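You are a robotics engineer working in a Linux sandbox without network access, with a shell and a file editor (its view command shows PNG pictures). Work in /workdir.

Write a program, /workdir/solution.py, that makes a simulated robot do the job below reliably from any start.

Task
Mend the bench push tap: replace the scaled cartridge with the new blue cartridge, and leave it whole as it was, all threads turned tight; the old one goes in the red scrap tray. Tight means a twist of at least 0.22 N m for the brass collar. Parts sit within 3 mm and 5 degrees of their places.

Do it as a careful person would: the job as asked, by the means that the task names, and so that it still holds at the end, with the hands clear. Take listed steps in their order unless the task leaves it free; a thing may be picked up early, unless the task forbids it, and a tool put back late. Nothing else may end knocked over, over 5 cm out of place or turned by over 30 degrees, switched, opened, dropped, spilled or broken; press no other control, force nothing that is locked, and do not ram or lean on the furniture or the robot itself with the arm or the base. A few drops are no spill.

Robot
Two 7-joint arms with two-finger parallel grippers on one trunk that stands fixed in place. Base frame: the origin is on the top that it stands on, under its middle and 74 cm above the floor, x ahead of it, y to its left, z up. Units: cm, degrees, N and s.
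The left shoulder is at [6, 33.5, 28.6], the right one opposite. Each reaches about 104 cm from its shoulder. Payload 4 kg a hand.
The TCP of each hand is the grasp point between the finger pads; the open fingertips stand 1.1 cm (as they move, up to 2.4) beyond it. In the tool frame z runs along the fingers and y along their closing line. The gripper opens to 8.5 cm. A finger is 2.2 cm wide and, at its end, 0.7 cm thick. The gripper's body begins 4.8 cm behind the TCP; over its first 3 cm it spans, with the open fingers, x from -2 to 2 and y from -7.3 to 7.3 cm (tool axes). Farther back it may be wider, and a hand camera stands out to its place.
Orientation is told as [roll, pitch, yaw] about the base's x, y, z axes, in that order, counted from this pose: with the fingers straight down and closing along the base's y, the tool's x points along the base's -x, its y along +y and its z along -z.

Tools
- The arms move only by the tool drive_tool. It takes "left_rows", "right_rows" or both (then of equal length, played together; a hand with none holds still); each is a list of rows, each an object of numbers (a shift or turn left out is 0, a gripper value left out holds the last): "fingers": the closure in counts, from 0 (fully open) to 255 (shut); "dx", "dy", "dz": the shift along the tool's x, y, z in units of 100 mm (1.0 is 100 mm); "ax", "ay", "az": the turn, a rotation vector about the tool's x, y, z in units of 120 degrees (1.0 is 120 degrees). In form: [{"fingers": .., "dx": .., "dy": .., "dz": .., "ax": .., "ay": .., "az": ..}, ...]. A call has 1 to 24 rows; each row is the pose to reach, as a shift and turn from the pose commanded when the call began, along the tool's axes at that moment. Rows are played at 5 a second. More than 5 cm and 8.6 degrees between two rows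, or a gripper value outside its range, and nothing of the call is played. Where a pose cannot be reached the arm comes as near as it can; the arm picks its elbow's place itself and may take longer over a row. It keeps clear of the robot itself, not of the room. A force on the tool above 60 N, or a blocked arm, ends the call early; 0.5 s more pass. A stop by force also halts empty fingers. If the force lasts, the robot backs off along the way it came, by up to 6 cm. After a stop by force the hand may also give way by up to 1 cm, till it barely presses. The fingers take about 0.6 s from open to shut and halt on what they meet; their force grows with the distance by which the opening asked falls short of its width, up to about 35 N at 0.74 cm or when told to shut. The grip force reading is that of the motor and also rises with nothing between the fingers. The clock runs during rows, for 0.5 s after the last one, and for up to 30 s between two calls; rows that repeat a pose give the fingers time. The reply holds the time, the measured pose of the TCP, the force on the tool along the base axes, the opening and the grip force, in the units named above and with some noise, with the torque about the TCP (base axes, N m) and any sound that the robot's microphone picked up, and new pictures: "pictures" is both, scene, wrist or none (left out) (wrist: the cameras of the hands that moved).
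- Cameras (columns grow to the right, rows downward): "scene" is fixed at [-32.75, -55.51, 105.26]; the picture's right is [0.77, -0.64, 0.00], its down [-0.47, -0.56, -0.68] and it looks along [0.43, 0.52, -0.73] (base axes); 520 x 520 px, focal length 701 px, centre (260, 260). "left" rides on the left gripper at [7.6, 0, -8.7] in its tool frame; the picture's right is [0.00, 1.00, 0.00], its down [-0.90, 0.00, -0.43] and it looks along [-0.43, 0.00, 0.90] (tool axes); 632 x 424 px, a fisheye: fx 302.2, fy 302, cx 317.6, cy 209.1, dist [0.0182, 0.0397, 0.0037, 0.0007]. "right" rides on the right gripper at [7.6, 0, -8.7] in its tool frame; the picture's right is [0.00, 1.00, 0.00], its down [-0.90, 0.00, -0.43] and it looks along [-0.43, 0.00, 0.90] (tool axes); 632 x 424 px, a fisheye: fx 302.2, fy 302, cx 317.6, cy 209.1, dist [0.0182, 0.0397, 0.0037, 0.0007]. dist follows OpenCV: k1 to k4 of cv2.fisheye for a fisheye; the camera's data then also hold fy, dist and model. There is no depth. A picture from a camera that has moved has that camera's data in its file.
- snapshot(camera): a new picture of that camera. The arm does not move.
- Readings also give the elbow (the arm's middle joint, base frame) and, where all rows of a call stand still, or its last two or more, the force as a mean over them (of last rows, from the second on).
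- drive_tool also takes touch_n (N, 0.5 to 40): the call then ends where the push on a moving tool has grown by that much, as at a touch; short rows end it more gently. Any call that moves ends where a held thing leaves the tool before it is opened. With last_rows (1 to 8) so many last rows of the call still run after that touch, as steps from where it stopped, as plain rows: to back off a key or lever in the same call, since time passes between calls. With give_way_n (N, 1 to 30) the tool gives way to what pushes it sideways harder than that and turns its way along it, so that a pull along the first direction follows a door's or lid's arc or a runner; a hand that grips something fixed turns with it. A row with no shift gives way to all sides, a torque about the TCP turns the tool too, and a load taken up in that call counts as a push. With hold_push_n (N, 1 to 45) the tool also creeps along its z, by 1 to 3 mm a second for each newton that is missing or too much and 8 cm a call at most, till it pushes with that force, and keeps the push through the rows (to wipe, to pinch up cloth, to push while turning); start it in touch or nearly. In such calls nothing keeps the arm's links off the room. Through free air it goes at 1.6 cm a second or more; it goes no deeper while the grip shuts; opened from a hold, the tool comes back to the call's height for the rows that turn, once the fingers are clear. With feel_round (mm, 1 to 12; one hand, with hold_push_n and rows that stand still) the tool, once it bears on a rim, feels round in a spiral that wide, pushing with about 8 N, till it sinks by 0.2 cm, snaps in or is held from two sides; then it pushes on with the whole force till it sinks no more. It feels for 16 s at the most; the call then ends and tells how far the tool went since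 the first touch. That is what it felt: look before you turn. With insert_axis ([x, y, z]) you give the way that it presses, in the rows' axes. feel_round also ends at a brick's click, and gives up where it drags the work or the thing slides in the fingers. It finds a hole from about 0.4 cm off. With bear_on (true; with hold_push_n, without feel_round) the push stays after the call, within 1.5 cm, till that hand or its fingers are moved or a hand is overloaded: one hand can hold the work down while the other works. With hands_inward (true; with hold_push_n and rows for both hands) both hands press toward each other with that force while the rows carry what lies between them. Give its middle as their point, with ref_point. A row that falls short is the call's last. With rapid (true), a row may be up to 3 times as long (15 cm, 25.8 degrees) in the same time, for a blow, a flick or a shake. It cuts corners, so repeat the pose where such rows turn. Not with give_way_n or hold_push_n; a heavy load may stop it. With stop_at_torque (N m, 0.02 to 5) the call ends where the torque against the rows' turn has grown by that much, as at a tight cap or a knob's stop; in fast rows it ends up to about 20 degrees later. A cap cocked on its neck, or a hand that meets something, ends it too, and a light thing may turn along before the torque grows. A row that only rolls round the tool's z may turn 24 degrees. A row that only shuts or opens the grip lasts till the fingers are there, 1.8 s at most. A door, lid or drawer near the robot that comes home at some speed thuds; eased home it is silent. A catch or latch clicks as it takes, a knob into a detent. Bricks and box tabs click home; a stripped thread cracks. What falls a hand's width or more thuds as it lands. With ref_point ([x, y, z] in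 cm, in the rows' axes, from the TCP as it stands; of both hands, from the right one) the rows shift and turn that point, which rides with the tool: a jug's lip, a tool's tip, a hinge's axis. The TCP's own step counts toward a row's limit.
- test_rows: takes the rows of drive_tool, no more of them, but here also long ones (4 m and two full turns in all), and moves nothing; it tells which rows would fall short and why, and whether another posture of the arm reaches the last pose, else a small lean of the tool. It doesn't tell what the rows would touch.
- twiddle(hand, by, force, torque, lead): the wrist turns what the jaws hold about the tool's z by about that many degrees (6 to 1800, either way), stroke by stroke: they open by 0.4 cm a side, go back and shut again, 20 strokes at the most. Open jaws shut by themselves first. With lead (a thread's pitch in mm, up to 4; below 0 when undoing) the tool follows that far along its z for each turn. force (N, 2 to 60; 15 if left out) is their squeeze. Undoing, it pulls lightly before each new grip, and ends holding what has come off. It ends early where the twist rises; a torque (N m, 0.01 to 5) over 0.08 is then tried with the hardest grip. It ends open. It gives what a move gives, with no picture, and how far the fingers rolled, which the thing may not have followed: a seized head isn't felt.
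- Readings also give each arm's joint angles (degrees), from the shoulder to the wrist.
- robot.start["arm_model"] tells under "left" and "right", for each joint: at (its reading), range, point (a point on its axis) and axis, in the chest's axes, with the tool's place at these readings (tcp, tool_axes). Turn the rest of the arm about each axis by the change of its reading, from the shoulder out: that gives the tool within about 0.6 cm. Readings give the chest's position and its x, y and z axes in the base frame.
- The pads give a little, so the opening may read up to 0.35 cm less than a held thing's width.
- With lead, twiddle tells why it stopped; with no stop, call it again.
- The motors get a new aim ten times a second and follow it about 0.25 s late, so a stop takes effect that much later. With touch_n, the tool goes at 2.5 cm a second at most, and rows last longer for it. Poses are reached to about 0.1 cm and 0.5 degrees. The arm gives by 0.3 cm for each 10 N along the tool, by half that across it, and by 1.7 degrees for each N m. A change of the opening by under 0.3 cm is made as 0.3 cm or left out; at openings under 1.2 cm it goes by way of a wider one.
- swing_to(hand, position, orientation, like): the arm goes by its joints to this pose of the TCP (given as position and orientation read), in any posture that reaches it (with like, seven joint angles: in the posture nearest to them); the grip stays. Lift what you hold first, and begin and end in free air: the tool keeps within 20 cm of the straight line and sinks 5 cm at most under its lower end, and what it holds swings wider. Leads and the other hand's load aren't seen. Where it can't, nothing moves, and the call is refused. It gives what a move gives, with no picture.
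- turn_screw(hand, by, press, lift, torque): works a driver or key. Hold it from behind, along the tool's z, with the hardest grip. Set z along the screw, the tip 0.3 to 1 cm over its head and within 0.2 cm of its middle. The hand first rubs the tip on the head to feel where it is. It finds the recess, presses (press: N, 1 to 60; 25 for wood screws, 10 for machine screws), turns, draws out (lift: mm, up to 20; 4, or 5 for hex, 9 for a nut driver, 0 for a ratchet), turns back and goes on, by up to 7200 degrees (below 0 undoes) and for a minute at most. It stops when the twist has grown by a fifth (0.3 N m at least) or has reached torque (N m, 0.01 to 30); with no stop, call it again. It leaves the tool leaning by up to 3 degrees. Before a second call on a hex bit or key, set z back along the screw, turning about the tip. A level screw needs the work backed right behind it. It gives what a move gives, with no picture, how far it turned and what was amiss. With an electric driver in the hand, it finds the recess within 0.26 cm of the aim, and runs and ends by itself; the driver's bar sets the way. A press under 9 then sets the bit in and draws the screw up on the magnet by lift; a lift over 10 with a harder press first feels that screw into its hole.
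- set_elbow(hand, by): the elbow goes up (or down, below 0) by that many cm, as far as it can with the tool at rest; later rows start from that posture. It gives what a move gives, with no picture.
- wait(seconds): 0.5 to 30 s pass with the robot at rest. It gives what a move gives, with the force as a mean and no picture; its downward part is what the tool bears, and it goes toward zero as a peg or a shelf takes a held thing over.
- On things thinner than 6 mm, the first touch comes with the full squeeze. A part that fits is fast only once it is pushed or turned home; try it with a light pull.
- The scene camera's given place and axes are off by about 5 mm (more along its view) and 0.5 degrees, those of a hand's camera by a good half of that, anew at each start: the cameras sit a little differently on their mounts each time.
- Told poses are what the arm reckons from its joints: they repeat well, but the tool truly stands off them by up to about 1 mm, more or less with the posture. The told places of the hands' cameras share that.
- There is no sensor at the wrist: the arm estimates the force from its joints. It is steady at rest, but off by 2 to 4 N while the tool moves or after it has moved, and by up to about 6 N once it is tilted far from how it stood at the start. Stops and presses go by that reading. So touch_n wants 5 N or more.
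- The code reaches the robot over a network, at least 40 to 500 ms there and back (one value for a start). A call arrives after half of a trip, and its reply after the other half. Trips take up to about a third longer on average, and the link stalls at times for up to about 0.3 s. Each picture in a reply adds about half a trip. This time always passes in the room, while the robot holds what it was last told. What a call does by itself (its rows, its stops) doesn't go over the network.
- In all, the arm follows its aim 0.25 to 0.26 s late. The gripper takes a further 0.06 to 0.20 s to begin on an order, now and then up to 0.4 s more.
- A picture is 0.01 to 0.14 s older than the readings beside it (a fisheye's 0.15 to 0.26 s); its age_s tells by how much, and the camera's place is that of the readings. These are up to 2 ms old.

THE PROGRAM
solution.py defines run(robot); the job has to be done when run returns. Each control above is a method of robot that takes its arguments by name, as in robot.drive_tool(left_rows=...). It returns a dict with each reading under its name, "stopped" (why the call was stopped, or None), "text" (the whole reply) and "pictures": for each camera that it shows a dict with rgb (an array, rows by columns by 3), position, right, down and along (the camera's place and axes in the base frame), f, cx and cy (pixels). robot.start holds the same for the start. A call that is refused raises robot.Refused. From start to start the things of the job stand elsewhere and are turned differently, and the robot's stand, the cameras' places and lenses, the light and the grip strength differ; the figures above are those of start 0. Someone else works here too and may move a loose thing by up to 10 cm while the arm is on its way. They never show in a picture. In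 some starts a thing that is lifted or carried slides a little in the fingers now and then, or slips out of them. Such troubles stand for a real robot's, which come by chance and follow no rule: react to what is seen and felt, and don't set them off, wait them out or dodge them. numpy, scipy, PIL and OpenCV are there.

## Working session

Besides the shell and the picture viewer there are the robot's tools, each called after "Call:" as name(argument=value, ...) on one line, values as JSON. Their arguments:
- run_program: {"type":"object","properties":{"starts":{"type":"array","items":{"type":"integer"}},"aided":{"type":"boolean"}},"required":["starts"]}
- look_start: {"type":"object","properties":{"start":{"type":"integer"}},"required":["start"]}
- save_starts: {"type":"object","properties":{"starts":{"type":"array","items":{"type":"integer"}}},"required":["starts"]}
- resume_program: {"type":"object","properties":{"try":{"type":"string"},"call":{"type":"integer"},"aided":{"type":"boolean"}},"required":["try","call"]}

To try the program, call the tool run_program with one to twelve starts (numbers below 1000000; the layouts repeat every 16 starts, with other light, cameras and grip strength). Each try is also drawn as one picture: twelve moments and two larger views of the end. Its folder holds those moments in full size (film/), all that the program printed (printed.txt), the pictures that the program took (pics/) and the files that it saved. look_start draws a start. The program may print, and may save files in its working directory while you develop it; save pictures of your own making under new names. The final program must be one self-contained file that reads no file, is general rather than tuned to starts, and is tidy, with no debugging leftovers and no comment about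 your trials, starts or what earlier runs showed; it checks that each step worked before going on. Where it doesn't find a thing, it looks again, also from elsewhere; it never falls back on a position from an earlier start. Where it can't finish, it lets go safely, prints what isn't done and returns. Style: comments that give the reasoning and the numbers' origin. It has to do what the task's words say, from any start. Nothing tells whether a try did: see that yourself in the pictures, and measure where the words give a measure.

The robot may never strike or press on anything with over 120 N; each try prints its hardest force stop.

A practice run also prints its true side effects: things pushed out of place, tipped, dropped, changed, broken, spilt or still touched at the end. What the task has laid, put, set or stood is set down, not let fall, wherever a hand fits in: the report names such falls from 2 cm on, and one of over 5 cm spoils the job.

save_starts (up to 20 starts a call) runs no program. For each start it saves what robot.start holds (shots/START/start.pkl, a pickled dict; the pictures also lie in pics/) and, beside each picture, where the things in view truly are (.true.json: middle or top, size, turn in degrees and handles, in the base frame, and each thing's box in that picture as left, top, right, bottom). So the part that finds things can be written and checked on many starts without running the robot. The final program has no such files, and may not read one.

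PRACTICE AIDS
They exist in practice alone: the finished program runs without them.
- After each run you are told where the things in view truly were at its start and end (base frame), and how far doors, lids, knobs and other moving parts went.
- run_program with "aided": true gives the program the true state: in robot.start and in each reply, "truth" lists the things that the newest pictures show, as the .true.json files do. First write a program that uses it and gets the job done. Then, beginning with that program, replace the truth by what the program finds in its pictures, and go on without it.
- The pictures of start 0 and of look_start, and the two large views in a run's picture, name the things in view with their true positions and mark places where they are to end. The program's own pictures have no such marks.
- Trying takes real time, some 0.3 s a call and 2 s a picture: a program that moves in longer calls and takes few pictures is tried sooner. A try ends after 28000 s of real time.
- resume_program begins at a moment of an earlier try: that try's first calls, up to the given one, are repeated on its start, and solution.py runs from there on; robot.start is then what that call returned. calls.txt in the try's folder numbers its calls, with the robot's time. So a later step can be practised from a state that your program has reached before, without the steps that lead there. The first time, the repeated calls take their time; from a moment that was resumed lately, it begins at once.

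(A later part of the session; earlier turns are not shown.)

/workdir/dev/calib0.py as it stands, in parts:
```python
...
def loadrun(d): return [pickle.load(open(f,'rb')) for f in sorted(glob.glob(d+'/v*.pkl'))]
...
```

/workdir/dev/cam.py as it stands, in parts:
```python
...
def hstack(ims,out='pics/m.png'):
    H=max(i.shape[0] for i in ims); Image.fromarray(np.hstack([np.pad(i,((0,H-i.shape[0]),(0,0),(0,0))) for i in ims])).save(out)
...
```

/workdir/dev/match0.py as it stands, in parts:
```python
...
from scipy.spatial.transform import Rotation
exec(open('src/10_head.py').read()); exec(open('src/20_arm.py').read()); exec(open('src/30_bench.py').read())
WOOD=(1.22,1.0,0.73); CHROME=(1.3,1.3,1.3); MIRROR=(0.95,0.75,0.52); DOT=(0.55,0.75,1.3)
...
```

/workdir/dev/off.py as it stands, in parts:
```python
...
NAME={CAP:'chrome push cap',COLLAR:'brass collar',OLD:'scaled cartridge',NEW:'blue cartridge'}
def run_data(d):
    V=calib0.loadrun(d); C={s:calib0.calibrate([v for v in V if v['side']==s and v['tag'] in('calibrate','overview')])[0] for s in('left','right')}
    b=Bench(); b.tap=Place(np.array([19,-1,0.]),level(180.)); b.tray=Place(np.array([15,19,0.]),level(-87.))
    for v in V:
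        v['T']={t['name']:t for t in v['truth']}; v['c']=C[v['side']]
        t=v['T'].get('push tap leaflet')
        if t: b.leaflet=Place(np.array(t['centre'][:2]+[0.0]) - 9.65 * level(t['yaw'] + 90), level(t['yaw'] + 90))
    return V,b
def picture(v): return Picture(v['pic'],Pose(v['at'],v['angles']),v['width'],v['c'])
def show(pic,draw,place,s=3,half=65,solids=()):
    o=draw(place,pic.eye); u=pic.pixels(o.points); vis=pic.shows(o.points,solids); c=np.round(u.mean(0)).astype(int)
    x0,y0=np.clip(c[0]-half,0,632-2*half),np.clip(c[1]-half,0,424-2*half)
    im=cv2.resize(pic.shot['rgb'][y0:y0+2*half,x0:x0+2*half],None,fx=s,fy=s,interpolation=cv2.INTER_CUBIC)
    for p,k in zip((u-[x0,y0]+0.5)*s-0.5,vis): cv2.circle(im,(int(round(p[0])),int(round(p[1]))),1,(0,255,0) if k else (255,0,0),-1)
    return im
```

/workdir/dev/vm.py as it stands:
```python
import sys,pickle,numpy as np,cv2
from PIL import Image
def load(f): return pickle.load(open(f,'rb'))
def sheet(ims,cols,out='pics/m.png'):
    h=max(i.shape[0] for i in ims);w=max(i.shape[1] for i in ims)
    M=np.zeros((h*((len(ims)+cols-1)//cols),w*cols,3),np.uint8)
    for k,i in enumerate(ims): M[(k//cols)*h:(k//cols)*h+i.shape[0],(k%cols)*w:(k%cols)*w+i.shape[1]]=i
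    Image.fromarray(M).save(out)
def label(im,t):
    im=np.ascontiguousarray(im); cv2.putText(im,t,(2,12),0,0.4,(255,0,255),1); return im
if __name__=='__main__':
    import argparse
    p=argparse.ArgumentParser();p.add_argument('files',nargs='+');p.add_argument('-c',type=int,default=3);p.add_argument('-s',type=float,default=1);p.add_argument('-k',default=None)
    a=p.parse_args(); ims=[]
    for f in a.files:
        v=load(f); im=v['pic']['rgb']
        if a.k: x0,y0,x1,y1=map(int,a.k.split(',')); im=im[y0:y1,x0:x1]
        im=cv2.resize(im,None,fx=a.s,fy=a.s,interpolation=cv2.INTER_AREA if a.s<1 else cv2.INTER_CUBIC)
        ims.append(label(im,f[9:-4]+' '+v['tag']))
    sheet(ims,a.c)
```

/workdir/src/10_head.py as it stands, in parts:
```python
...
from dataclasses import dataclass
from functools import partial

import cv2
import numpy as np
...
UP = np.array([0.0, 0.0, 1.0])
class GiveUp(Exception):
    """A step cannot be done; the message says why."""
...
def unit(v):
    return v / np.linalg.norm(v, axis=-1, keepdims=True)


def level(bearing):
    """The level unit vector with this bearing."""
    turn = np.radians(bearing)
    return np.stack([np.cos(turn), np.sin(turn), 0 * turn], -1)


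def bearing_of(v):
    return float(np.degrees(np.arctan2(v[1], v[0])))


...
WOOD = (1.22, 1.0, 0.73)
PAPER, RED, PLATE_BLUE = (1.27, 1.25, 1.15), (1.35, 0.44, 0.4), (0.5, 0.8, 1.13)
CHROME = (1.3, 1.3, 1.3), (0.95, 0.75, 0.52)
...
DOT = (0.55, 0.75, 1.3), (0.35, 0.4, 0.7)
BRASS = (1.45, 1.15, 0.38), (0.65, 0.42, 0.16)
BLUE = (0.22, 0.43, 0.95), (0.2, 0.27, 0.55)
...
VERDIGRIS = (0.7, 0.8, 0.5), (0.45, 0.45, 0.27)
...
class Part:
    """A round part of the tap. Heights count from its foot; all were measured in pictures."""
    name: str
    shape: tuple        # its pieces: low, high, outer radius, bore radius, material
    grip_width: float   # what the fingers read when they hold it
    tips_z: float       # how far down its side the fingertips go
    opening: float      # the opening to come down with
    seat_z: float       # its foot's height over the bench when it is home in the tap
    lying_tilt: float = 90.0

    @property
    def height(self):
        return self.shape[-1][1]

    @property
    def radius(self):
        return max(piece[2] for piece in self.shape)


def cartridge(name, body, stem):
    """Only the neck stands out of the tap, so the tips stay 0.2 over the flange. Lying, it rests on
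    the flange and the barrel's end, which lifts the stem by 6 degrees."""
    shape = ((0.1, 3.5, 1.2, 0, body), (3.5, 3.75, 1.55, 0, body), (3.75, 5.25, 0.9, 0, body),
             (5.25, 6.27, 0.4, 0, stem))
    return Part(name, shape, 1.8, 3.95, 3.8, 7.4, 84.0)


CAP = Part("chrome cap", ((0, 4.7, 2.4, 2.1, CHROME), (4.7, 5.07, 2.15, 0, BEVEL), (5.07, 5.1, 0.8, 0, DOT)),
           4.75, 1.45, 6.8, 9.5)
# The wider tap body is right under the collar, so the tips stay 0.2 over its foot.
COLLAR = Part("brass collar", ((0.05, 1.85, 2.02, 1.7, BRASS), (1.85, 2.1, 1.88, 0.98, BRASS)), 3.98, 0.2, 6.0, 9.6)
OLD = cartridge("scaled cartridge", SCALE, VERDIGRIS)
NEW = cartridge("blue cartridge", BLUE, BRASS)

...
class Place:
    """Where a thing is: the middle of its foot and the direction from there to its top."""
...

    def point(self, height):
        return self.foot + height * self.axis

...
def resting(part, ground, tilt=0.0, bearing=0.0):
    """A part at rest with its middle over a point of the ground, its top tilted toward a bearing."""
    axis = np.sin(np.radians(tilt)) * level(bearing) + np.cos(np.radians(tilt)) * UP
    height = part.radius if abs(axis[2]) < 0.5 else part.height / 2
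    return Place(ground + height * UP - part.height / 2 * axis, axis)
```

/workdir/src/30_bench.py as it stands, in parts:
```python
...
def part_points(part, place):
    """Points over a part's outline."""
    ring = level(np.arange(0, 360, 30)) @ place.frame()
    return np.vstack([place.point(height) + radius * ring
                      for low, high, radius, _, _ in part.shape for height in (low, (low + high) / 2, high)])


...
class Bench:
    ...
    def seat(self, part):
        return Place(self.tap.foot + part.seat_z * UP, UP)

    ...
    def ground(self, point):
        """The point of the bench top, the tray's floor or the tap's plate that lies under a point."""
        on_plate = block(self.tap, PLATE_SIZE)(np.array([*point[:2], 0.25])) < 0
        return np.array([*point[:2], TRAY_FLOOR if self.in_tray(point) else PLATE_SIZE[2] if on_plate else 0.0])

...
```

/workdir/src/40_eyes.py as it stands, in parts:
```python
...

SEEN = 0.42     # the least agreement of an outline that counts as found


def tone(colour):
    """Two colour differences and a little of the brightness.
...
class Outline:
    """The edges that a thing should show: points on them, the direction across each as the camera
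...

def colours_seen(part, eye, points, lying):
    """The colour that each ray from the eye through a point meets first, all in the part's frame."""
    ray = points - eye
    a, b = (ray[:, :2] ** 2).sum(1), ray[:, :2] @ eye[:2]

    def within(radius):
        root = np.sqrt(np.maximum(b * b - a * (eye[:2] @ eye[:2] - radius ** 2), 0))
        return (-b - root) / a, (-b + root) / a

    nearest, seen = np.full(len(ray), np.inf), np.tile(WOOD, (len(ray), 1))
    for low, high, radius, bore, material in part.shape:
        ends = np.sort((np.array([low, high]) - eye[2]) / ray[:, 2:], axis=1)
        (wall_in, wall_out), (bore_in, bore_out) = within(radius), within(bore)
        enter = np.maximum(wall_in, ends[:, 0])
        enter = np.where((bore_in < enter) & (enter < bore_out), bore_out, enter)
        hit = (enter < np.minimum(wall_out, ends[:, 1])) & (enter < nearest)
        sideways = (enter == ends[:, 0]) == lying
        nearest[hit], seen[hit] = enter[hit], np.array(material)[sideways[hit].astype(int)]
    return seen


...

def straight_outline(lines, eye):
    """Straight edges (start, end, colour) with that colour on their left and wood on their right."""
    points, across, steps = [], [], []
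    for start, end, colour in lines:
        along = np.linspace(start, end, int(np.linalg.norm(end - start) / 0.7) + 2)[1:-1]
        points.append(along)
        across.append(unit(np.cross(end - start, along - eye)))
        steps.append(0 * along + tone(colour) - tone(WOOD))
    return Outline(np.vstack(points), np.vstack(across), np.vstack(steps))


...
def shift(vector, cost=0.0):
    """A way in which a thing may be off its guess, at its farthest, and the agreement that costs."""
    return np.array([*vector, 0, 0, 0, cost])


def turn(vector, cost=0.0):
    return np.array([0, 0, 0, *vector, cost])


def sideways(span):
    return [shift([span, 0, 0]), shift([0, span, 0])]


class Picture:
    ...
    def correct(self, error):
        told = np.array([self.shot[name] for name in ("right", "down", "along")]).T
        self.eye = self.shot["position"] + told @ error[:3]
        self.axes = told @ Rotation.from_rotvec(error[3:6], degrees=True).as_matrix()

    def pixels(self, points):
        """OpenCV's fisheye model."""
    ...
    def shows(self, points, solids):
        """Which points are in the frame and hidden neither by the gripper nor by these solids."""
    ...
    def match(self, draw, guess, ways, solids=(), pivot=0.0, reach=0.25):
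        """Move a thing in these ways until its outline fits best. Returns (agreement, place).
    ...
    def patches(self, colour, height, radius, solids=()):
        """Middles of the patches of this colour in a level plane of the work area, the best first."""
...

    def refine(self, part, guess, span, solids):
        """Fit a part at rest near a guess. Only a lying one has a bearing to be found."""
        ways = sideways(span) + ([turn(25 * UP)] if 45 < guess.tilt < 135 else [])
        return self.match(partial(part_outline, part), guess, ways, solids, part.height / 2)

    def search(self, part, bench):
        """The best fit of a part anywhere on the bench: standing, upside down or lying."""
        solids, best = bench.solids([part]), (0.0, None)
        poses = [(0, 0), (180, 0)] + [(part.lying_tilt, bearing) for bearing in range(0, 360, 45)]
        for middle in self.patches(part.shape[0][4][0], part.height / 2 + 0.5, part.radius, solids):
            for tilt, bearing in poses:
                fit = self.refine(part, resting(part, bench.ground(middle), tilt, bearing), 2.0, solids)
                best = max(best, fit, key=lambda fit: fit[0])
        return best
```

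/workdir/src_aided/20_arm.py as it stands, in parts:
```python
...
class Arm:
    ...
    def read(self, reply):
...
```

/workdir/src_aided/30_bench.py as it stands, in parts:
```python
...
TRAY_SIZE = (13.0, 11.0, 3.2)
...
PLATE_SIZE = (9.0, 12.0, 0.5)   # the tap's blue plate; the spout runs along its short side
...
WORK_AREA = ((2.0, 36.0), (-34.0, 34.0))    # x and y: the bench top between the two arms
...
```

View /workdir/pics/m.png

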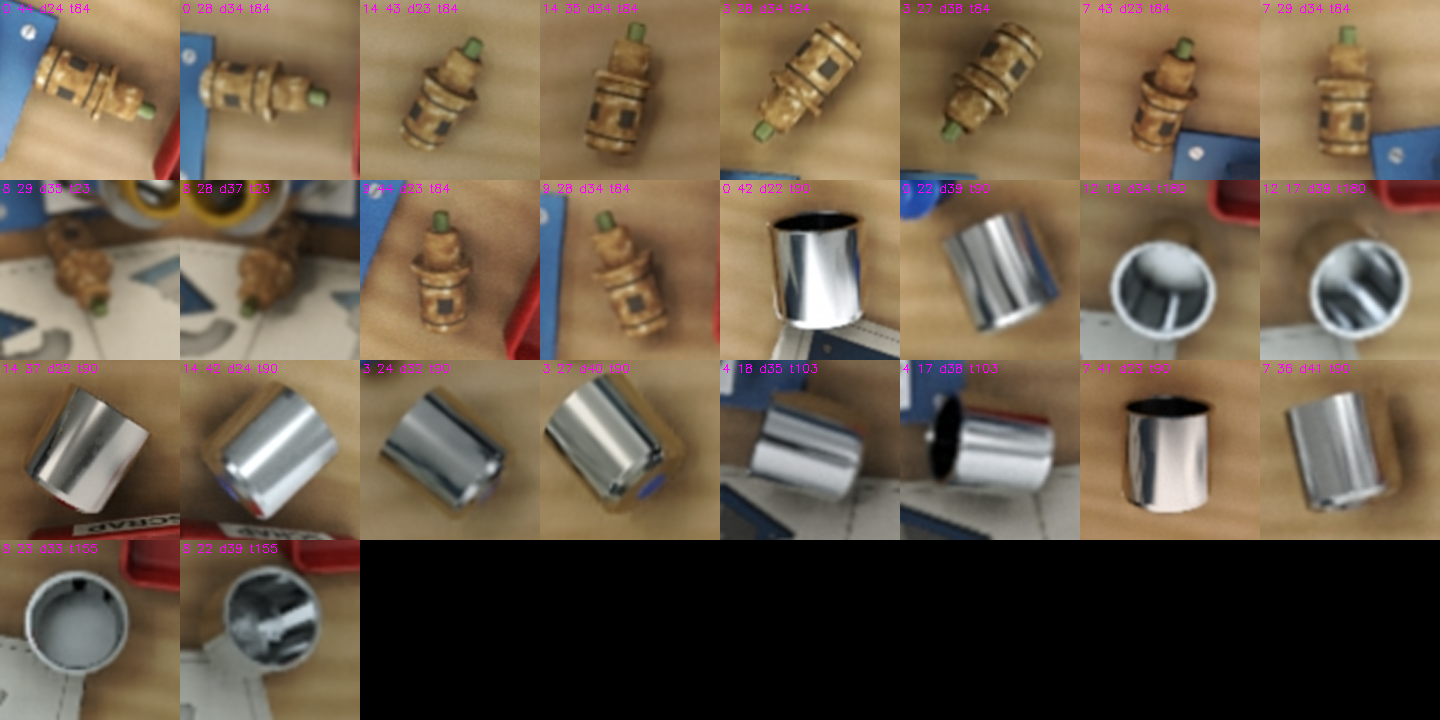

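```bash
cd /workdir; python - <<'E'
s=open('src/40_eyes.py').read()
a=s.index('def colours_seen'); b=s.index('def straight_outline')
s=s[:a]+'''def colours_seen(part, eye, points, crest):
    """The colour that each ray from the eye through a point meets first, all in the part's frame.

    The ends of a standing part face the ceiling; of a lying one, its wall does for 45 degrees to
    either side of the crest. The inside of a bore is a third as bright."""
    ray = points - eye
    a, b = (ray[:, :2] ** 2).sum(1), ray[:, :2] @ eye[:2]

    def within(radius):
        root = np.sqrt(np.maximum(b * b - a * (eye[:2] @ eye[:2] - radius ** 2), 0))
        return (-b - root) / a, (-b + root) / a

    nearest, seen = np.full(len(ray), 9.0), np.tile(WOOD, (len(ray), 1))
    for low, high, radius, bore, material in part.shape:
        ends = np.sort((np.array([low, high]) - eye[2]) / ray[:, 2:], axis=1)
        (wall_in, wall_out), (bore_in, bore_out) = within(radius), within(bore)
        enter = np.maximum(wall_in, ends[:, 0])
        enter = np.where((bore_in < enter) & (enter < bore_out), bore_out, enter)
        hit = (enter < np.minimum(wall_out, ends[:, 1])) & (enter < nearest)
        lit = np.where(enter == ends[:, 0], not crest.any(), (eye + enter[:, None] * ray) @ crest > radius * 0.5 ** 0.5)
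        nearest[hit], seen[hit] = enter[hit], np.where(lit[hit, None], *material)
    x, y, z = (eye + nearest[:, None] * ray).T
    for low, high, _, bore, material in part.shape:
        seen[(np.hypot(x, y) < bore + 1e-6) & (low < z) & (z < high + 1e-6)] = np.array(material[0]) / 3
    return seen


def part_outline(part, place, eye):
    """Of all the rims and flanks of a part's pieces, those across which the colour changes."""
    frame = place.frame()
    eye = frame @ (eye - place.foot)
    crest = unit(level(bearing_of(eye)) + level(bearing_of(frame @ UP))) * place.lying
    points, tangents = [], []
    for low, high, outer, bore, _ in part.shape:
        for radius in filter(None, (outer, bore)):
            ring = level(np.arange(0, 360, 14 / radius))
            points += [radius * ring + low * UP, radius * ring + high * UP]
            tangents += [np.cross(UP, ring)] * 2
        graze = np.degrees(np.arccos(min(outer / np.hypot(*eye[:2]), 1)))
        heights = np.arange(low + 0.12, high, 0.25)[:, None] * UP
        for bearing in (bearing_of(eye) - graze, bearing_of(eye) + graze, bearing_of(crest) - 45, bearing_of(crest) + 45):
            points.append(outer * level(bearing) + heights)
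            tangents.append(0 * heights + UP)
    points = np.vstack(points)
    across = unit(np.cross(np.vstack(tangents), points - eye))
    ahead, behind = (tone(colours_seen(part, eye, points + nudge * across, crest)) for nudge in (0.003, -0.003))
    edge = (ahead != behind).any(1)
    return Outline(place.foot + points[edge] @ frame, across[edge] @ frame, (ahead - behind)[edge])


'''+s[b:]
a=s.index('    def refine(')
s=s[:a]+'''    def refine(self, part, guess, span, solids):
        """Fit a part at rest near a guess. Only a lying one has a bearing to be found."""
        ways = sideways(span) + [turn(25 * UP)] * guess.lying
        return self.match(partial(part_outline, part), guess, ways, solids, part.mark[0])

    def search(self, part, bench):
        """The best fit of a part anywhere on the bench: standing, upside down or lying."""
        solids, best = bench.solids([part]), (0.0, None)
        height, radius, colour = part.mark
        for tilt, bearings in ((0, [0]), (180, [0]), (part.lying_tilt, range(0, 360, 45))):
            for seed in self.patches(colour, resting(part, 0 * UP, tilt).point(height)[2] + radius / 2, radius, solids):
                for bearing in bearings:
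                    place = resting(part, bench.ground(seed), tilt, bearing)
                    place.foot[:2] += (seed - place.point(height))[:2]
                    agreement, place = self.refine(part, place, 0.5 + 0.6 * radius, solids)
                    if agreement > best[0] and min(solid(part_points(part, place)).min() for solid in solids) > -0.9:
                        best = agreement, place
        return best
'''
open('src/40_eyes.py','w').write(s)
s=open('src/10_head.py').read()
s=s.replace('''    lying_tilt: float = 90.0
''','''    mark: tuple         # the patch of colour that gives it away: height, radius, colour
    lying_tilt: float = 90.0
''')
s=s.replace('def cartridge(name, body, stem):','def cartridge(name, body, stem, mark):').replace('1.8, 3.95, 3.8, 7.4, 84.0)','1.8, 3.95, 3.8, 7.4, mark, 84.0)')
s=s.replace('4.75, 1.45, 6.8, 9.5)','4.75, 1.45, 6.8, 9.5, (2.8, 2.0, CHROME[0]))').replace('BRASS)), 3.98, 0.2, 6.0, 9.6)','BRASS)),\n              3.98, 0.2, 6.0, 9.6, (1.05, 1.8, BRASS[0]))')
s=s.replace('SCALE, VERDIGRIS)','SCALE, VERDIGRIS, (5.8, 0.45, VERDIGRIS[0]))').replace('BLUE, BRASS)','BLUE, BRASS, (2.8, 1.3, BLUE[0]))')
s=s.replace('''    def point(self, height):''','''    @property
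    def lying(self):
        return 45 < self.tilt < 135

    def point(self, height):''')
open('src/10_head.py','w').write(s)
E
cat > dev/t_col.py <<'E'
exec(open('dev/off.py').read())
R={}
for d in sorted(glob.glob('runs/017_start*')):
    for v in calib0.loadrun(d):
        if not v['tag'].startswith('fallen near'): continue
        v['c']=np.zeros(6); t={t['name']:t for t in v['truth']}.get(NAME[OLD])
        if t is None or t['tilt']!=84: continue
        pic=picture(v); c=np.array(t['centre']); 
        if not pic.shows(c[None],[])[0]: continue
        rgb=v['pic']['rgb'].astype(np.float32)+4; r,g,b=np.moveaxis(rgb,-1,0); wood=(r>1.08*g)&(r<1.45*g)&(b>0.6*g)&(b<0.85*g)&(g>50); n=cv2.GaussianBlur(rgb,(0,0),0.7)*WOOD/np.median(rgb[wood],0)
        ring=c+2.7*level(np.arange(0,360,5.))+0.5*UP; P=np.concatenate([ring+[dx,dy,0] for dx in(-.3,0,.3) for dy in(-.3,0,.3)]); u=pic.pixels(P).astype(int).clip(0,[631,423]); col=n[u[:,1],u[:,0]]
        k=np.argsort((col[:,0]+col[:,2])/col[:,1])[:6]; u0=pic.pixels(c[None]+1.0*UP).astype(int)[0]
        print(d[14:],'stem',col[k].mean(0),'body',n[u0[1]-6:u0[1]+7,u0[0]-6:u0[0]+7].reshape(-1,3).mean(0))
E
python dev/t_col.py
```

```text
0 stem [0.57 0.58 0.34] body [0.97 0.73 0.45]
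0 stem [0.73 0.75 0.46] body [1.09 0.86 0.55]
0 stem [0.55 0.43 0.21] body [1.01 0.8  0.54]
0 stem [0.52 0.54 0.32] body [0.93 0.71 0.45]
0 stem [0.71 0.74 0.48] body [1.05 0.83 0.55]
0 stem [1.14 0.92 0.32] body [1.02 0.8  0.54]
14 stem [1.15 0.92 0.62] body [0.5  0.46 0.47]
14 stem [0.74 0.8  0.51] body [0.87 0.66 0.44]
14 stem [0.88 0.95 0.6 ] body [0.99 0.75 0.48]
14 stem [0.73 0.78 0.49] body [1.   0.78 0.52]
14 stem [0.75 0.79 0.49] body [0.86 0.64 0.42]
14 stem [0.82 0.88 0.56] body [0.97 0.73 0.47]
7 stem [1.08 0.86 0.55] body [0.85 0.62 0.39]
7 stem [0.77 0.82 0.5 ] body [0.93 0.7  0.44]
7 stem [0.9  0.88 0.58] body [0.93 0.71 0.45]
7 stem [0.75 0.79 0.5 ] body [0.99 0.74 0.48]
7 stem [1.09 0.88 0.58] body [0.8  0.59 0.37]
7 stem [0.72 0.77 0.48] body [0.9  0.66 0.42]
9 stem [0.7  0.75 0.49] body [1.   0.76 0.51]
9 stem [0.54 0.55 0.32] body [0.73 0.51 0.33]
9 stem [0.48 0.49 0.31] body [0.46 0.35 0.27]
9 stem [0.58 0.6  0.42] body [0.79 0.65 0.56]
9 stem [0.66 0.71 0.47] body [0.99 0.75 0.51]
9 stem [0.57 0.61 0.39] body [0.78 0.57 0.38]
```

```bash
cd /workdir; cat > dev/t_fall.py <<'E'
import os; os.environ['OMP_NUM_THREADS']=os.environ['OPENBLAS_NUM_THREADS']='1'
exec(open('dev/off.py').read()); cv2.setNumThreads(1)
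from multiprocessing import Pool
PARTS=[p for p in NAME if len(sys.argv)<2 or p.name[:2] in sys.argv[1:]]
def one(d):
    V,b=run_data(d); out=[]
    for i,v in enumerate(V):
        if not v['tag'].startswith('fallen'): continue
        if v['tag']=='fallen all' and v['side']=='left': continue
        for part in PARTS:
            if not (v['tag'].endswith(part.name) or v['tag']=='fallen all'): continue
            t=v['T'].get(NAME[part]); pic=picture(v); t0=time.time()
            q,pl=pic.search(part,b); dt=time.time()-t0
            vis=t is not None and pic.shows(np.array([t['centre']]),b.solids())[0] and WORK_AREA[1][0]<t['centre'][1]
            e=99 if pl is None or t is None else np.linalg.norm(pl.point(part.height/2)-t['centre'])
            ok=e<1.0 and abs(pl.tilt-t['tilt'])<30
            kind=' ok' if ok else ' pose' if e<2.5 else ' wrong' if vis else ' absent'
            im=None
            if pl is not None and (e<2.5 or q>0.3): im=label(show(pic,partial(part_outline,part),pl,2,45,solids=b.solids()),f'{d[14:]} {i+1} {q:.2f} e{e:.1f} {pl.tilt:.0f}/{t and t["tilt"]}')
            out.append((part.name+kind,round(float(q),2),dt,im))
    return out
if __name__=='__main__':
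    with Pool(2) as p: res=sum(p.map(one,[d for d in sorted(glob.glob('runs/017_start*')) if d[-2:] not in('t4',)],1),[])
    R={}
    for k,q,dt,im in res: R.setdefault(k,[]).append(q)
    print('s/search',np.mean([r[2] for r in res]))
    for k,e in sorted(R.items()): print(k,sorted(e))
    bad=[r[3] for r in sorted(res,key=lambda r:r[0]) if r[3] is not None and not r[0].endswith('ok')]; good=[r[3] for r in sorted(res,key=lambda r:r[0]) if r[3] is not None and r[0].endswith('ok')]
    sheet(bad[::len(bad)//16+1]+good[::len(good)//16+1],8)
E
time timeout 560 python dev/t_fall.py ch sc
```

```text
s/search 5.257674963747869
chrome cap absent [0.08, 0.11, 0.18]
chrome cap ok [0.27, 0.3, 0.31, 0.32, 0.32, 0.34, 0.36, 0.37, 0.38, 0.41, 0.43, 0.44, 0.44, 0.48, 0.49, 0.49]
chrome cap pose [0.21, 0.28]
chrome cap wrong [0.11, 0.11, 0.12, 0.15, 0.24, 0.25, 0.26, 0.27, 0.27, 0.29]
scaled cartridge ok [0.25, 0.25, 0.26, 0.26, 0.26, 0.27, 0.27, 0.28, 0.3, 0.3, 0.31, 0.34, 0.35, 0.36, 0.4, 0.42, 0.45, 0.46, 0.5]
scaled cartridge pose [0.19, 0.2]
scaled cartridge wrong [0.0, 0.0, 0.0, 0.25, 0.26, 0.26, 0.27, 0.3, 0.32]
real	3m7.645s
user	4m51.045s
sys	0m24.013s
```

View /workdir/pics/m.png

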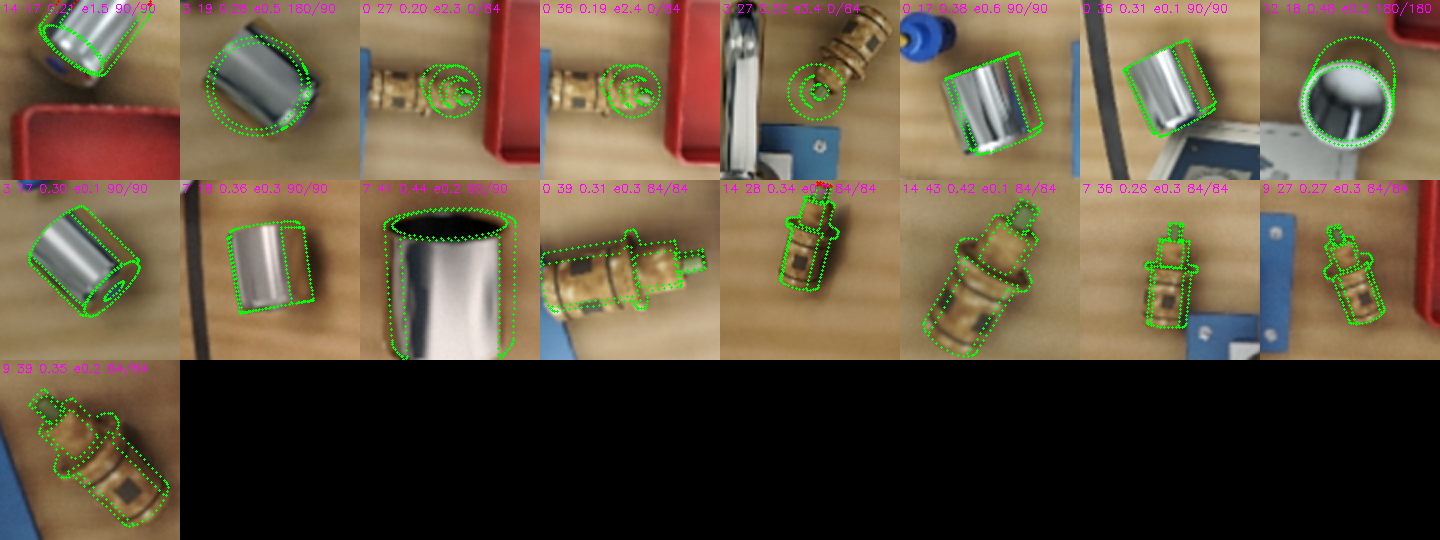

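```bash
cd /workdir; for d in runs/01[56]_*; do f=$d/log.txt; [ -f $f ] || f=$d/printed.txt; echo -n "${d:14}:$(grep -c 'snap' $f)/$(grep -c 'pop' $f) "; done; echo; for d in runs/015_start1 runs/016_start15 runs/016_start17; do f=$d/log.txt; [ -f $f ] || f=$d/printed.txt; grep -n "left the tool\|w 0\.[0-9]" $f | head -2 | cut -c1-330; done; grep -h "snap\|pop" runs/016_start1[2-9]/log.txt | cut -c1-200 | head -8; grep -n "feel_round" -A3 dev/e*.py | head -20
```

```text
1:0/1 10:1/1 11:1/1 3:1/1 4:1/1 5:1/1 7:1/1 8:1/1 12:1/1 13:1/1 14:1/1 15:0/1 16:1/1 17:0/1 18:1/1 19:1/1 20:1/1 21:1/1 6:1/1 9:1/1 
170: 247.7 l play  [9.04, -11.97, 13.69] [-0.1, -0.2, 33.6] F [-0.1, -0.4, 0.1] Tz -0.38 w 1.31 j7 47.7 ez 64.4 stopped in row 4 (left hand): the held thing left the tool; the commanded pose is now the measured one 
173: 249.7 l play  [9.05, -11.92, 26.05] [0.0, -0.2, 33.6] F [-0.6, 1.5, -1.0] Tz -0.11 w 0.0 j7 51.3 ez 67.2  
103: 190.9 l play  [18.01, -2.28, 19.64] [0.0, 0.1, 121.7] F [-0.5, -0.3, 0.7] Tz -0.05 w 0.0 j7 -6.6 ez 68.92 stopped in row 4 (left hand): the held thing left the tool; the commanded pose is now the measured one 
103: 156.8 l play  [9.02, -11.83, 10.46] [-0.1, 0.1, 33.9] F [-0.3, 0.2, 0.8] Tz 0.08 w 0.0 j7 57.6 ez 63.89 stopped in row 20 (left hand): the held thing left the tool; the commanded pose is now the measured one ['heard: thud']
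  56.4 l play  [18.94, -1.01, 14.67] [0.0, 0.1, 10.7] F [1.8, 0.1, -1.0] Tz -0.07 w 4.73 j7 116.2 ez 67.72  ['heard: pop']
 347.1 l play {'touch_n': 25.0} [19.05, -1.0, 13.18] [-0.2, 0.0, 10.5] F [0.0, 4.5, 16.2] Tz 0.01 w 4.68 j7 125.0 ez 66.61  ['heard: snap']
  79.1 l play  [19.0, -1.02, 14.57] [0.2, 0.0, 10.7] F [1.5, 0.9, -0.9] Tz -0.14 w 4.73 j7 112.4 ez 67.81  ['heard: pop']
 466.8 l play {'touch_n': 25.0} [19.05, -0.96, 13.2] [-0.1, 0.2, 10.7] F [-0.6, 3.0, 14.7] Tz 0.09 w 4.67 j7 126.0 ez 66.49  ['heard: snap']
  71.5 l play  [19.0, -1.01, 14.63] [0.1, 0.1, 10.5] F [-0.5, 1.6, 0.7] Tz -0.06 w 4.72 j7 149.9 ez 60.39  ['heard: pop']
 420.5 l play {'touch_n': 25.0} [19.06, -1.0, 13.18] [0.2, -0.4, 10.4] F [-2.3, 5.9, 17.6] Tz 0.09 w 4.8 j7 125.2 ez 66.4  ['heard: snap']
  72.0 l play  [18.95, -0.99, 14.59] [-0.1, 0.2, 10.7] F [-1.5, 0.8, -0.6] Tz -0.16 w 4.74 j7 105.8 ez 68.12  ['heard: pop']
  62.5 r play  [19.0, -0.91, 14.66] [-0.2, -0.1, -12.0] F [0.4, -0.9, -2.0] Tz 0.14 w 4.66 j7 78.7 ez 67.31  ['heard: pop']
```

```bash
cd /workdir; python - <<'E'
s=open('src/40_eyes.py').read()
s=s.replace('''SEEN = 0.42     # the least agreement of an outline that counts as found
''','''# How well a drawn outline agrees with a picture, from 0 to 1. Bare wood and clutter give under
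# 0.3, a lying part 0.25 to 0.6, and a standing one 0.4 to 0.9.
SEEN, SURE = 0.27, 0.4
''')
s=s.replace('''def straight_outline(''','''def dot_outline(place, eye):
    """The rim of the blue dot on the cap's top."""
    ring = level(np.arange(0, 360, 8))
    points = place.foot + CAP.shape[-1][2] * ring
    return Outline(points, unit(np.cross(np.cross(UP, ring), points - eye)), 0 * ring + tone(DOT[0]) - tone(CHROME[0]))


def straight_outline(''')
a=s.index('    def refine(')
s=s[:a]+'''    def find_tap(self):
        """Its body splits the plate's blue in two, so a patch may be half a plate off the axis."""
        return best_of(self.match(tap_outline, Place(patch * [1, 1, 0], level(bearing)),
                                  sideways(6.0) + [turn(25 * UP)], reach=0.9)
                       for patch in self.patches(PLATE_BLUE, PLATE_SIZE[2], 4.0)[:3] for bearing in range(0, 360, 45))

    def find_tray(self):
        return best_of(self.match(tray_outline, Place(patch * [1, 1, 0], level(bearing)),
                                  sideways(2.5) + [turn(25 * UP)], reach=0.8)
                       for patch in self.patches(RED, TRAY_SIZE[2] / 2, 5.0)[:2] for bearing in range(0, 180, 45))

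    def find_leaflet(self):
        """It stands somewhere along the far side of the work area, facing the robot."""
        return best_of(self.match(leaflet_outline, Place(np.array([x, y, 0.0]), level(0.0)),
                                  [shift([7, 0, 0]), shift([0, 12, 0]), turn(20 * UP)], reach=1.2)
                       for x in (24, 36) for y in (-11, 11))

    def refine(self, part, guess, span, solids):
        """Fit a part at rest near a guess. Only a lying one has a bearing to be found."""
        ways = sideways(span) + [turn(25 * UP)] * guess.lying
        return self.match(partial(part_outline, part), guess, ways, solids, part.mark[0])

    def in_hand(self, part, guess, solids, tipping):
        """Fit a held part. It can slide down, and tip about the closing line by that many degrees."""
        closing = self.pose.axes[:, 1]
        ways = [shift(1.2 * UP), shift(0.3 * np.cross(closing, UP), 0.15), turn(tipping * closing, 0.1)]
        return self.match(partial(part_outline, part), Place(guess.foot - 0.8 * UP, guess.axis), ways, solids,
                          part.tips_z + 1.0)

    def on_tap(self, part, bench, tipping):
        """Fit a part on the tap's axis, from 0.4 under its seat to 2.8 over it."""
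        guess = Place(bench.seat(part).foot + 1.2 * UP, UP)
        ways = [shift(1.6 * UP), turn([tipping, 0, 0], 0.05), turn([0, tipping, 0], 0.05)]
        return self.match(partial(part_outline, part), guess, ways, bench.solids([part]), part.height / 2)

    def search(self, part, bench):
        """The best fit of a part anywhere: on the tap, or standing, upside down or lying beside it."""
        solids, (height, radius, colour) = bench.solids([part]), part.mark
        fits = [self.refine(part, self.on_tap(part, bench, 25.0)[1], 0.6, solids)]
        for tilt, bearings in ((0, [0]), (180, [0]), (part.lying_tilt, range(0, 360, 45))):
            plane = resting(part, 0 * UP, tilt).point(height)[2] + radius / 2
            for patch, bearing in product(self.patches(colour, plane, radius, solids), bearings):
                guess = resting(part, bench.ground(patch), tilt, bearing)
                guess.foot[:2] += (patch - guess.point(height))[:2]
                agreement, place = self.refine(part, guess, 0.5 + 0.6 * radius, solids)
                # An outline that runs into a known thing has only borrowed that thing's edges.
                if min(solid(part_points(part, place)).min() for solid in solids) > -0.9:
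                    fits.append((agreement, place))
        return best_of(fits)


def best_of(fits):
    return max(fits, key=lambda fit: fit[0], default=(0.0, None))


def mounting_error(pictures, dot):
    """Fit a hand camera's mounting error, and the place of the cap's dot, to pictures of that dot.

    Returns the error (shift and turn in the camera's axes) and the dot. The mount is told to be
    off by about 0.3 cm and 0.3 degrees; that is weighed against half a pixel for each sighting."""
    sightings = []
    for picture in pictures:
        agreement, seen = picture.match(dot_outline, Place(dot, UP), sideways(1.6))
        if agreement > SEEN:
            sightings.append((picture, picture.pixels(seen.foot)))
    if len(sightings) < 5:
        raise GiveUp("the dot on the tap's cap was not found")

    def misses(unknowns):
        for picture, _ in sightings:
            picture.correct(unknowns[:6])
        place = np.array([*unknowns[6:], dot[2]])
        return np.hstack([picture.pixels(place) - pixel for picture, pixel in sightings] + [unknowns[:6] * 0.5 / 0.3])

    found = least_squares(misses, [0, 0, 0, 0, 0, 0, *dot[:2]], loss="soft_l1", f_scale=1.5).x
    return found[:6], np.array([*found[6:], dot[2]])
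'''
open('src/40_eyes.py','w').write(s)
s=open('src/10_head.py').read()
s=s.replace('from functools import partial\n','from functools import partial\nfrom itertools import islice, product\n')
open('src/10_head.py','w').write(s)
E
cat > dev/t_cal.py <<'E'
import os; os.environ['OMP_NUM_THREADS']=os.environ['OPENBLAS_NUM_THREADS']='1'
exec(open('dev/off.py').read()); cv2.setNumThreads(1)
from multiprocessing import Pool
def one(d):
    V,b=run_data(d); out=d[14:]
    for side in ('right','left'):
        vs=[v for v in V if v['side']==side and v['tag'] in('calibrate','overview')]; c0=vs[0]['c']
        for v in vs: v['c']=np.zeros(6)
        P=[picture(v) for v in vs]
        if side=='right':
            t0=time.time(); q,tap=P[0].find_tap(); out+=f' tap {q:.2f} {tap.foot[:2]} {bearing_of(tap.axis):.0f} {time.time()-t0:.0f}s'
        dot=tap.foot+14.6*UP
        qs=np.array([p.match(dot_outline,Place(dot,UP),sideways(1.6))[0] for p in P])
        e,dot=mounting_error(P,dot)
        sc=[np.mean([p.match(tap_outline,Place(dot*[1,1,0],s*tap.axis),[turn(10*UP)],reach=0.8)[0] for p in P]) for s in(1,-1)]
        out+=f' | {side[0]} q{qs.min():.2f} de {np.abs(e-c0[:6])[:3].max():.2f} {np.abs(e-c0[:6])[3:].max():.2f} dxy {dot[:2]-c0[6:8]} fb {sc[0]:.2f}/{sc[1]:.2f}'
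    return out
if __name__=='__main__':
    with Pool(2) as p: print('\n'.join(p.map(one,sorted(glob.glob('runs/01[56]_*')),1)))
E
time python dev/t_cal.py
```

```text
1 tap 0.78 [19.01 -1.4 ] 179 1s | r q0.37 de 0.05 0.26 dxy [-0.    0.01] fb 0.70/0.65 | l q0.89 de 0.01 0.07 dxy [0. 0.] fb 0.70/0.64
10 tap 0.78 [19.12 -1.32] 180 1s | r q0.39 de 0.04 0.25 dxy [-0.01 -0.04] fb 0.64/0.59 | l q0.76 de 0.03 0.13 dxy [-0.   -0.01] fb 0.64/0.59
11 tap 0.78 [18.8  -0.81] 179 1s | r q0.53 de 0.05 0.04 dxy [-0.01 -0.  ] fb 0.68/0.63 | l q0.94 de 0.03 0.06 dxy [-0.    0.01] fb 0.70/0.64
3 tap 0.67 [19.12 -1.26] 180 1s | r q0.33 de 0.03 0.17 dxy [-0.03 -0.01] fb 0.62/0.57 | l q0.59 de 0.01 0.05 dxy [ 0.01 -0.01] fb 0.63/0.58
4 tap 0.73 [18.91 -1.43] 180 1s | r q0.52 de 0.03 0.06 dxy [-0.01  0.01] fb 0.69/0.64 | l q0.82 de 0.02 0.04 dxy [ 0.01 -0.01] fb 0.69/0.64
5 tap 0.76 [19.09 -1.  ] -179 1s | r q0.59 de 0.04 0.13 dxy [-0.    0.01] fb 0.70/0.64 | l q0.72 de 0.03 0.13 dxy [-0.01 -0.01] fb 0.70/0.64
7 tap 0.71 [19.12 -1.21] 180 1s | r q0.47 de 0.02 0.18 dxy [-0.01 -0.01] fb 0.65/0.60 | l q0.69 de 0.02 0.05 dxy [ 0.   -0.01] fb 0.65/0.60
8 tap 0.78 [19.09 -1.11] 180 1s | r q0.29 de 0.04 0.34 dxy [-0.03 -0.04] fb 0.63/0.58 | l q0.84 de 0.02 0.04 dxy [-0.  0.] fb 0.67/0.61
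12 tap 0.77 [19.01 -0.81] 180 1s | r q0.44 de 0.01 0.17 dxy [-0.01 -0.01] fb 0.68/0.62 | l q0.84 de 0.01 0.03 dxy [-0. -0.] fb 0.68/0.62
13 tap 0.71 [18.99 -1.16] 180 1s | r q0.31 de 0.04 0.22 dxy [-0.02 -0.03] fb 0.60/0.56 | l q0.74 de 0.03 0.13 dxy [ 0.01 -0.01] fb 0.61/0.56
14 tap 0.76 [18.91 -1.32] 179 1s | r q0.33 de 0.02 0.27 dxy [-0.02 -0.03] fb 0.67/0.62 | l q0.76 de 0.03 0.05 dxy [-0.  0.] fb 0.66/0.61
15 tap 0.76 [19.09 -0.92] 180 1s | r q0.38 de 0.03 0.27 dxy [-0.01 -0.02] fb 0.65/0.60 | l q0.79 de 0.03 0.07 dxy [-0. -0.] fb 0.65/0.60
16 tap 0.78 [18.91 -1.03] 180 1s | r q0.68 de 0.01 0.02 dxy [-0.01 -0.01] fb 0.71/0.66 | l q0.75 de 0.02 0.06 dxy [-0.   -0.01] fb 0.71/0.66
17 tap 0.76 [18.8  -1.21] 180 1s | r q0.41 de 0.01 0.17 dxy [-0.02 -0.03] fb 0.66/0.61 | l q0.82 de 0.03 0.09 dxy [ 0. -0.] fb 0.66/0.61
18 tap 0.80 [18.83 -1.29] 180 1s | r q0.39 de 0.02 0.21 dxy [-0.01 -0.01] fb 0.66/0.61 | l q0.87 de 0.00 0.06 dxy [0.01 0.  ] fb 0.68/0.63
19 tap 0.77 [19.2  -1.11] 180 1s | r q0.59 de 0.03 0.23 dxy [-0.   -0.01] fb 0.70/0.65 | l q0.82 de 0.01 0.07 dxy [ 0.   -0.01] fb 0.70/0.65
20 tap 0.76 [19.09 -0.92] 179 1s | r q0.53 de 0.02 0.18 dxy [-0.01 -0.  ] fb 0.69/0.63 | l q0.71 de 0.02 0.06 dxy [-0. -0.] fb 0.69/0.64
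21 tap 0.69 [18.91 -1.14] 179 1s | r q0.49 de 0.03 0.10 dxy [-0. -0.] fb 0.65/0.60 | l q0.55 de 0.01 0.04 dxy [0. 0.] fb 0.67/0.61
6 tap 0.78 [19.12 -0.6 ] 180 1s | r q0.54 de 0.02 0.14 dxy [-0.01 -0.01] fb 0.69/0.64 | l q0.94 de 0.02 0.06 dxy [-0.   -0.01] fb 0.70/0.65
9 tap 0.78 [19.12 -1.21] 180 1s | r q0.57 de 0.02 0.03 dxy [-0.   -0.01] fb 0.70/0.65 | l q0.77 de 0.01 0.04 dxy [-0.  0.] fb 0.67/0.61
real	0m17.886s
user	0m26.772s
sys	0m4.331s
```

```bash
cd /workdir; cat > dev/t_cal2.py <<'E'
exec(open('dev/off.py').read())
ims=[]
for d in ['runs/015_start8','runs/015_start1','runs/016_start13']:
    V,b=run_data(d)
    vs=[v for v in V if v['side']=='right' and v['tag'] in('calibrate','overview')]
    for v in vs: v['c']=np.zeros(6)
    P=[picture(v) for v in vs]; q,tap=P[0].find_tap(); dot=tap.foot+14.6*UP
    for p in P:
        q,pl=p.match(dot_outline,Place(dot,UP),sideways(1.6)); ims.append(label(show(p,dot_outline,pl,2,45),f'{q:.2f}'))
sheet(ims,7)
E
python dev/t_cal2.py
```

```text
(no output)
```

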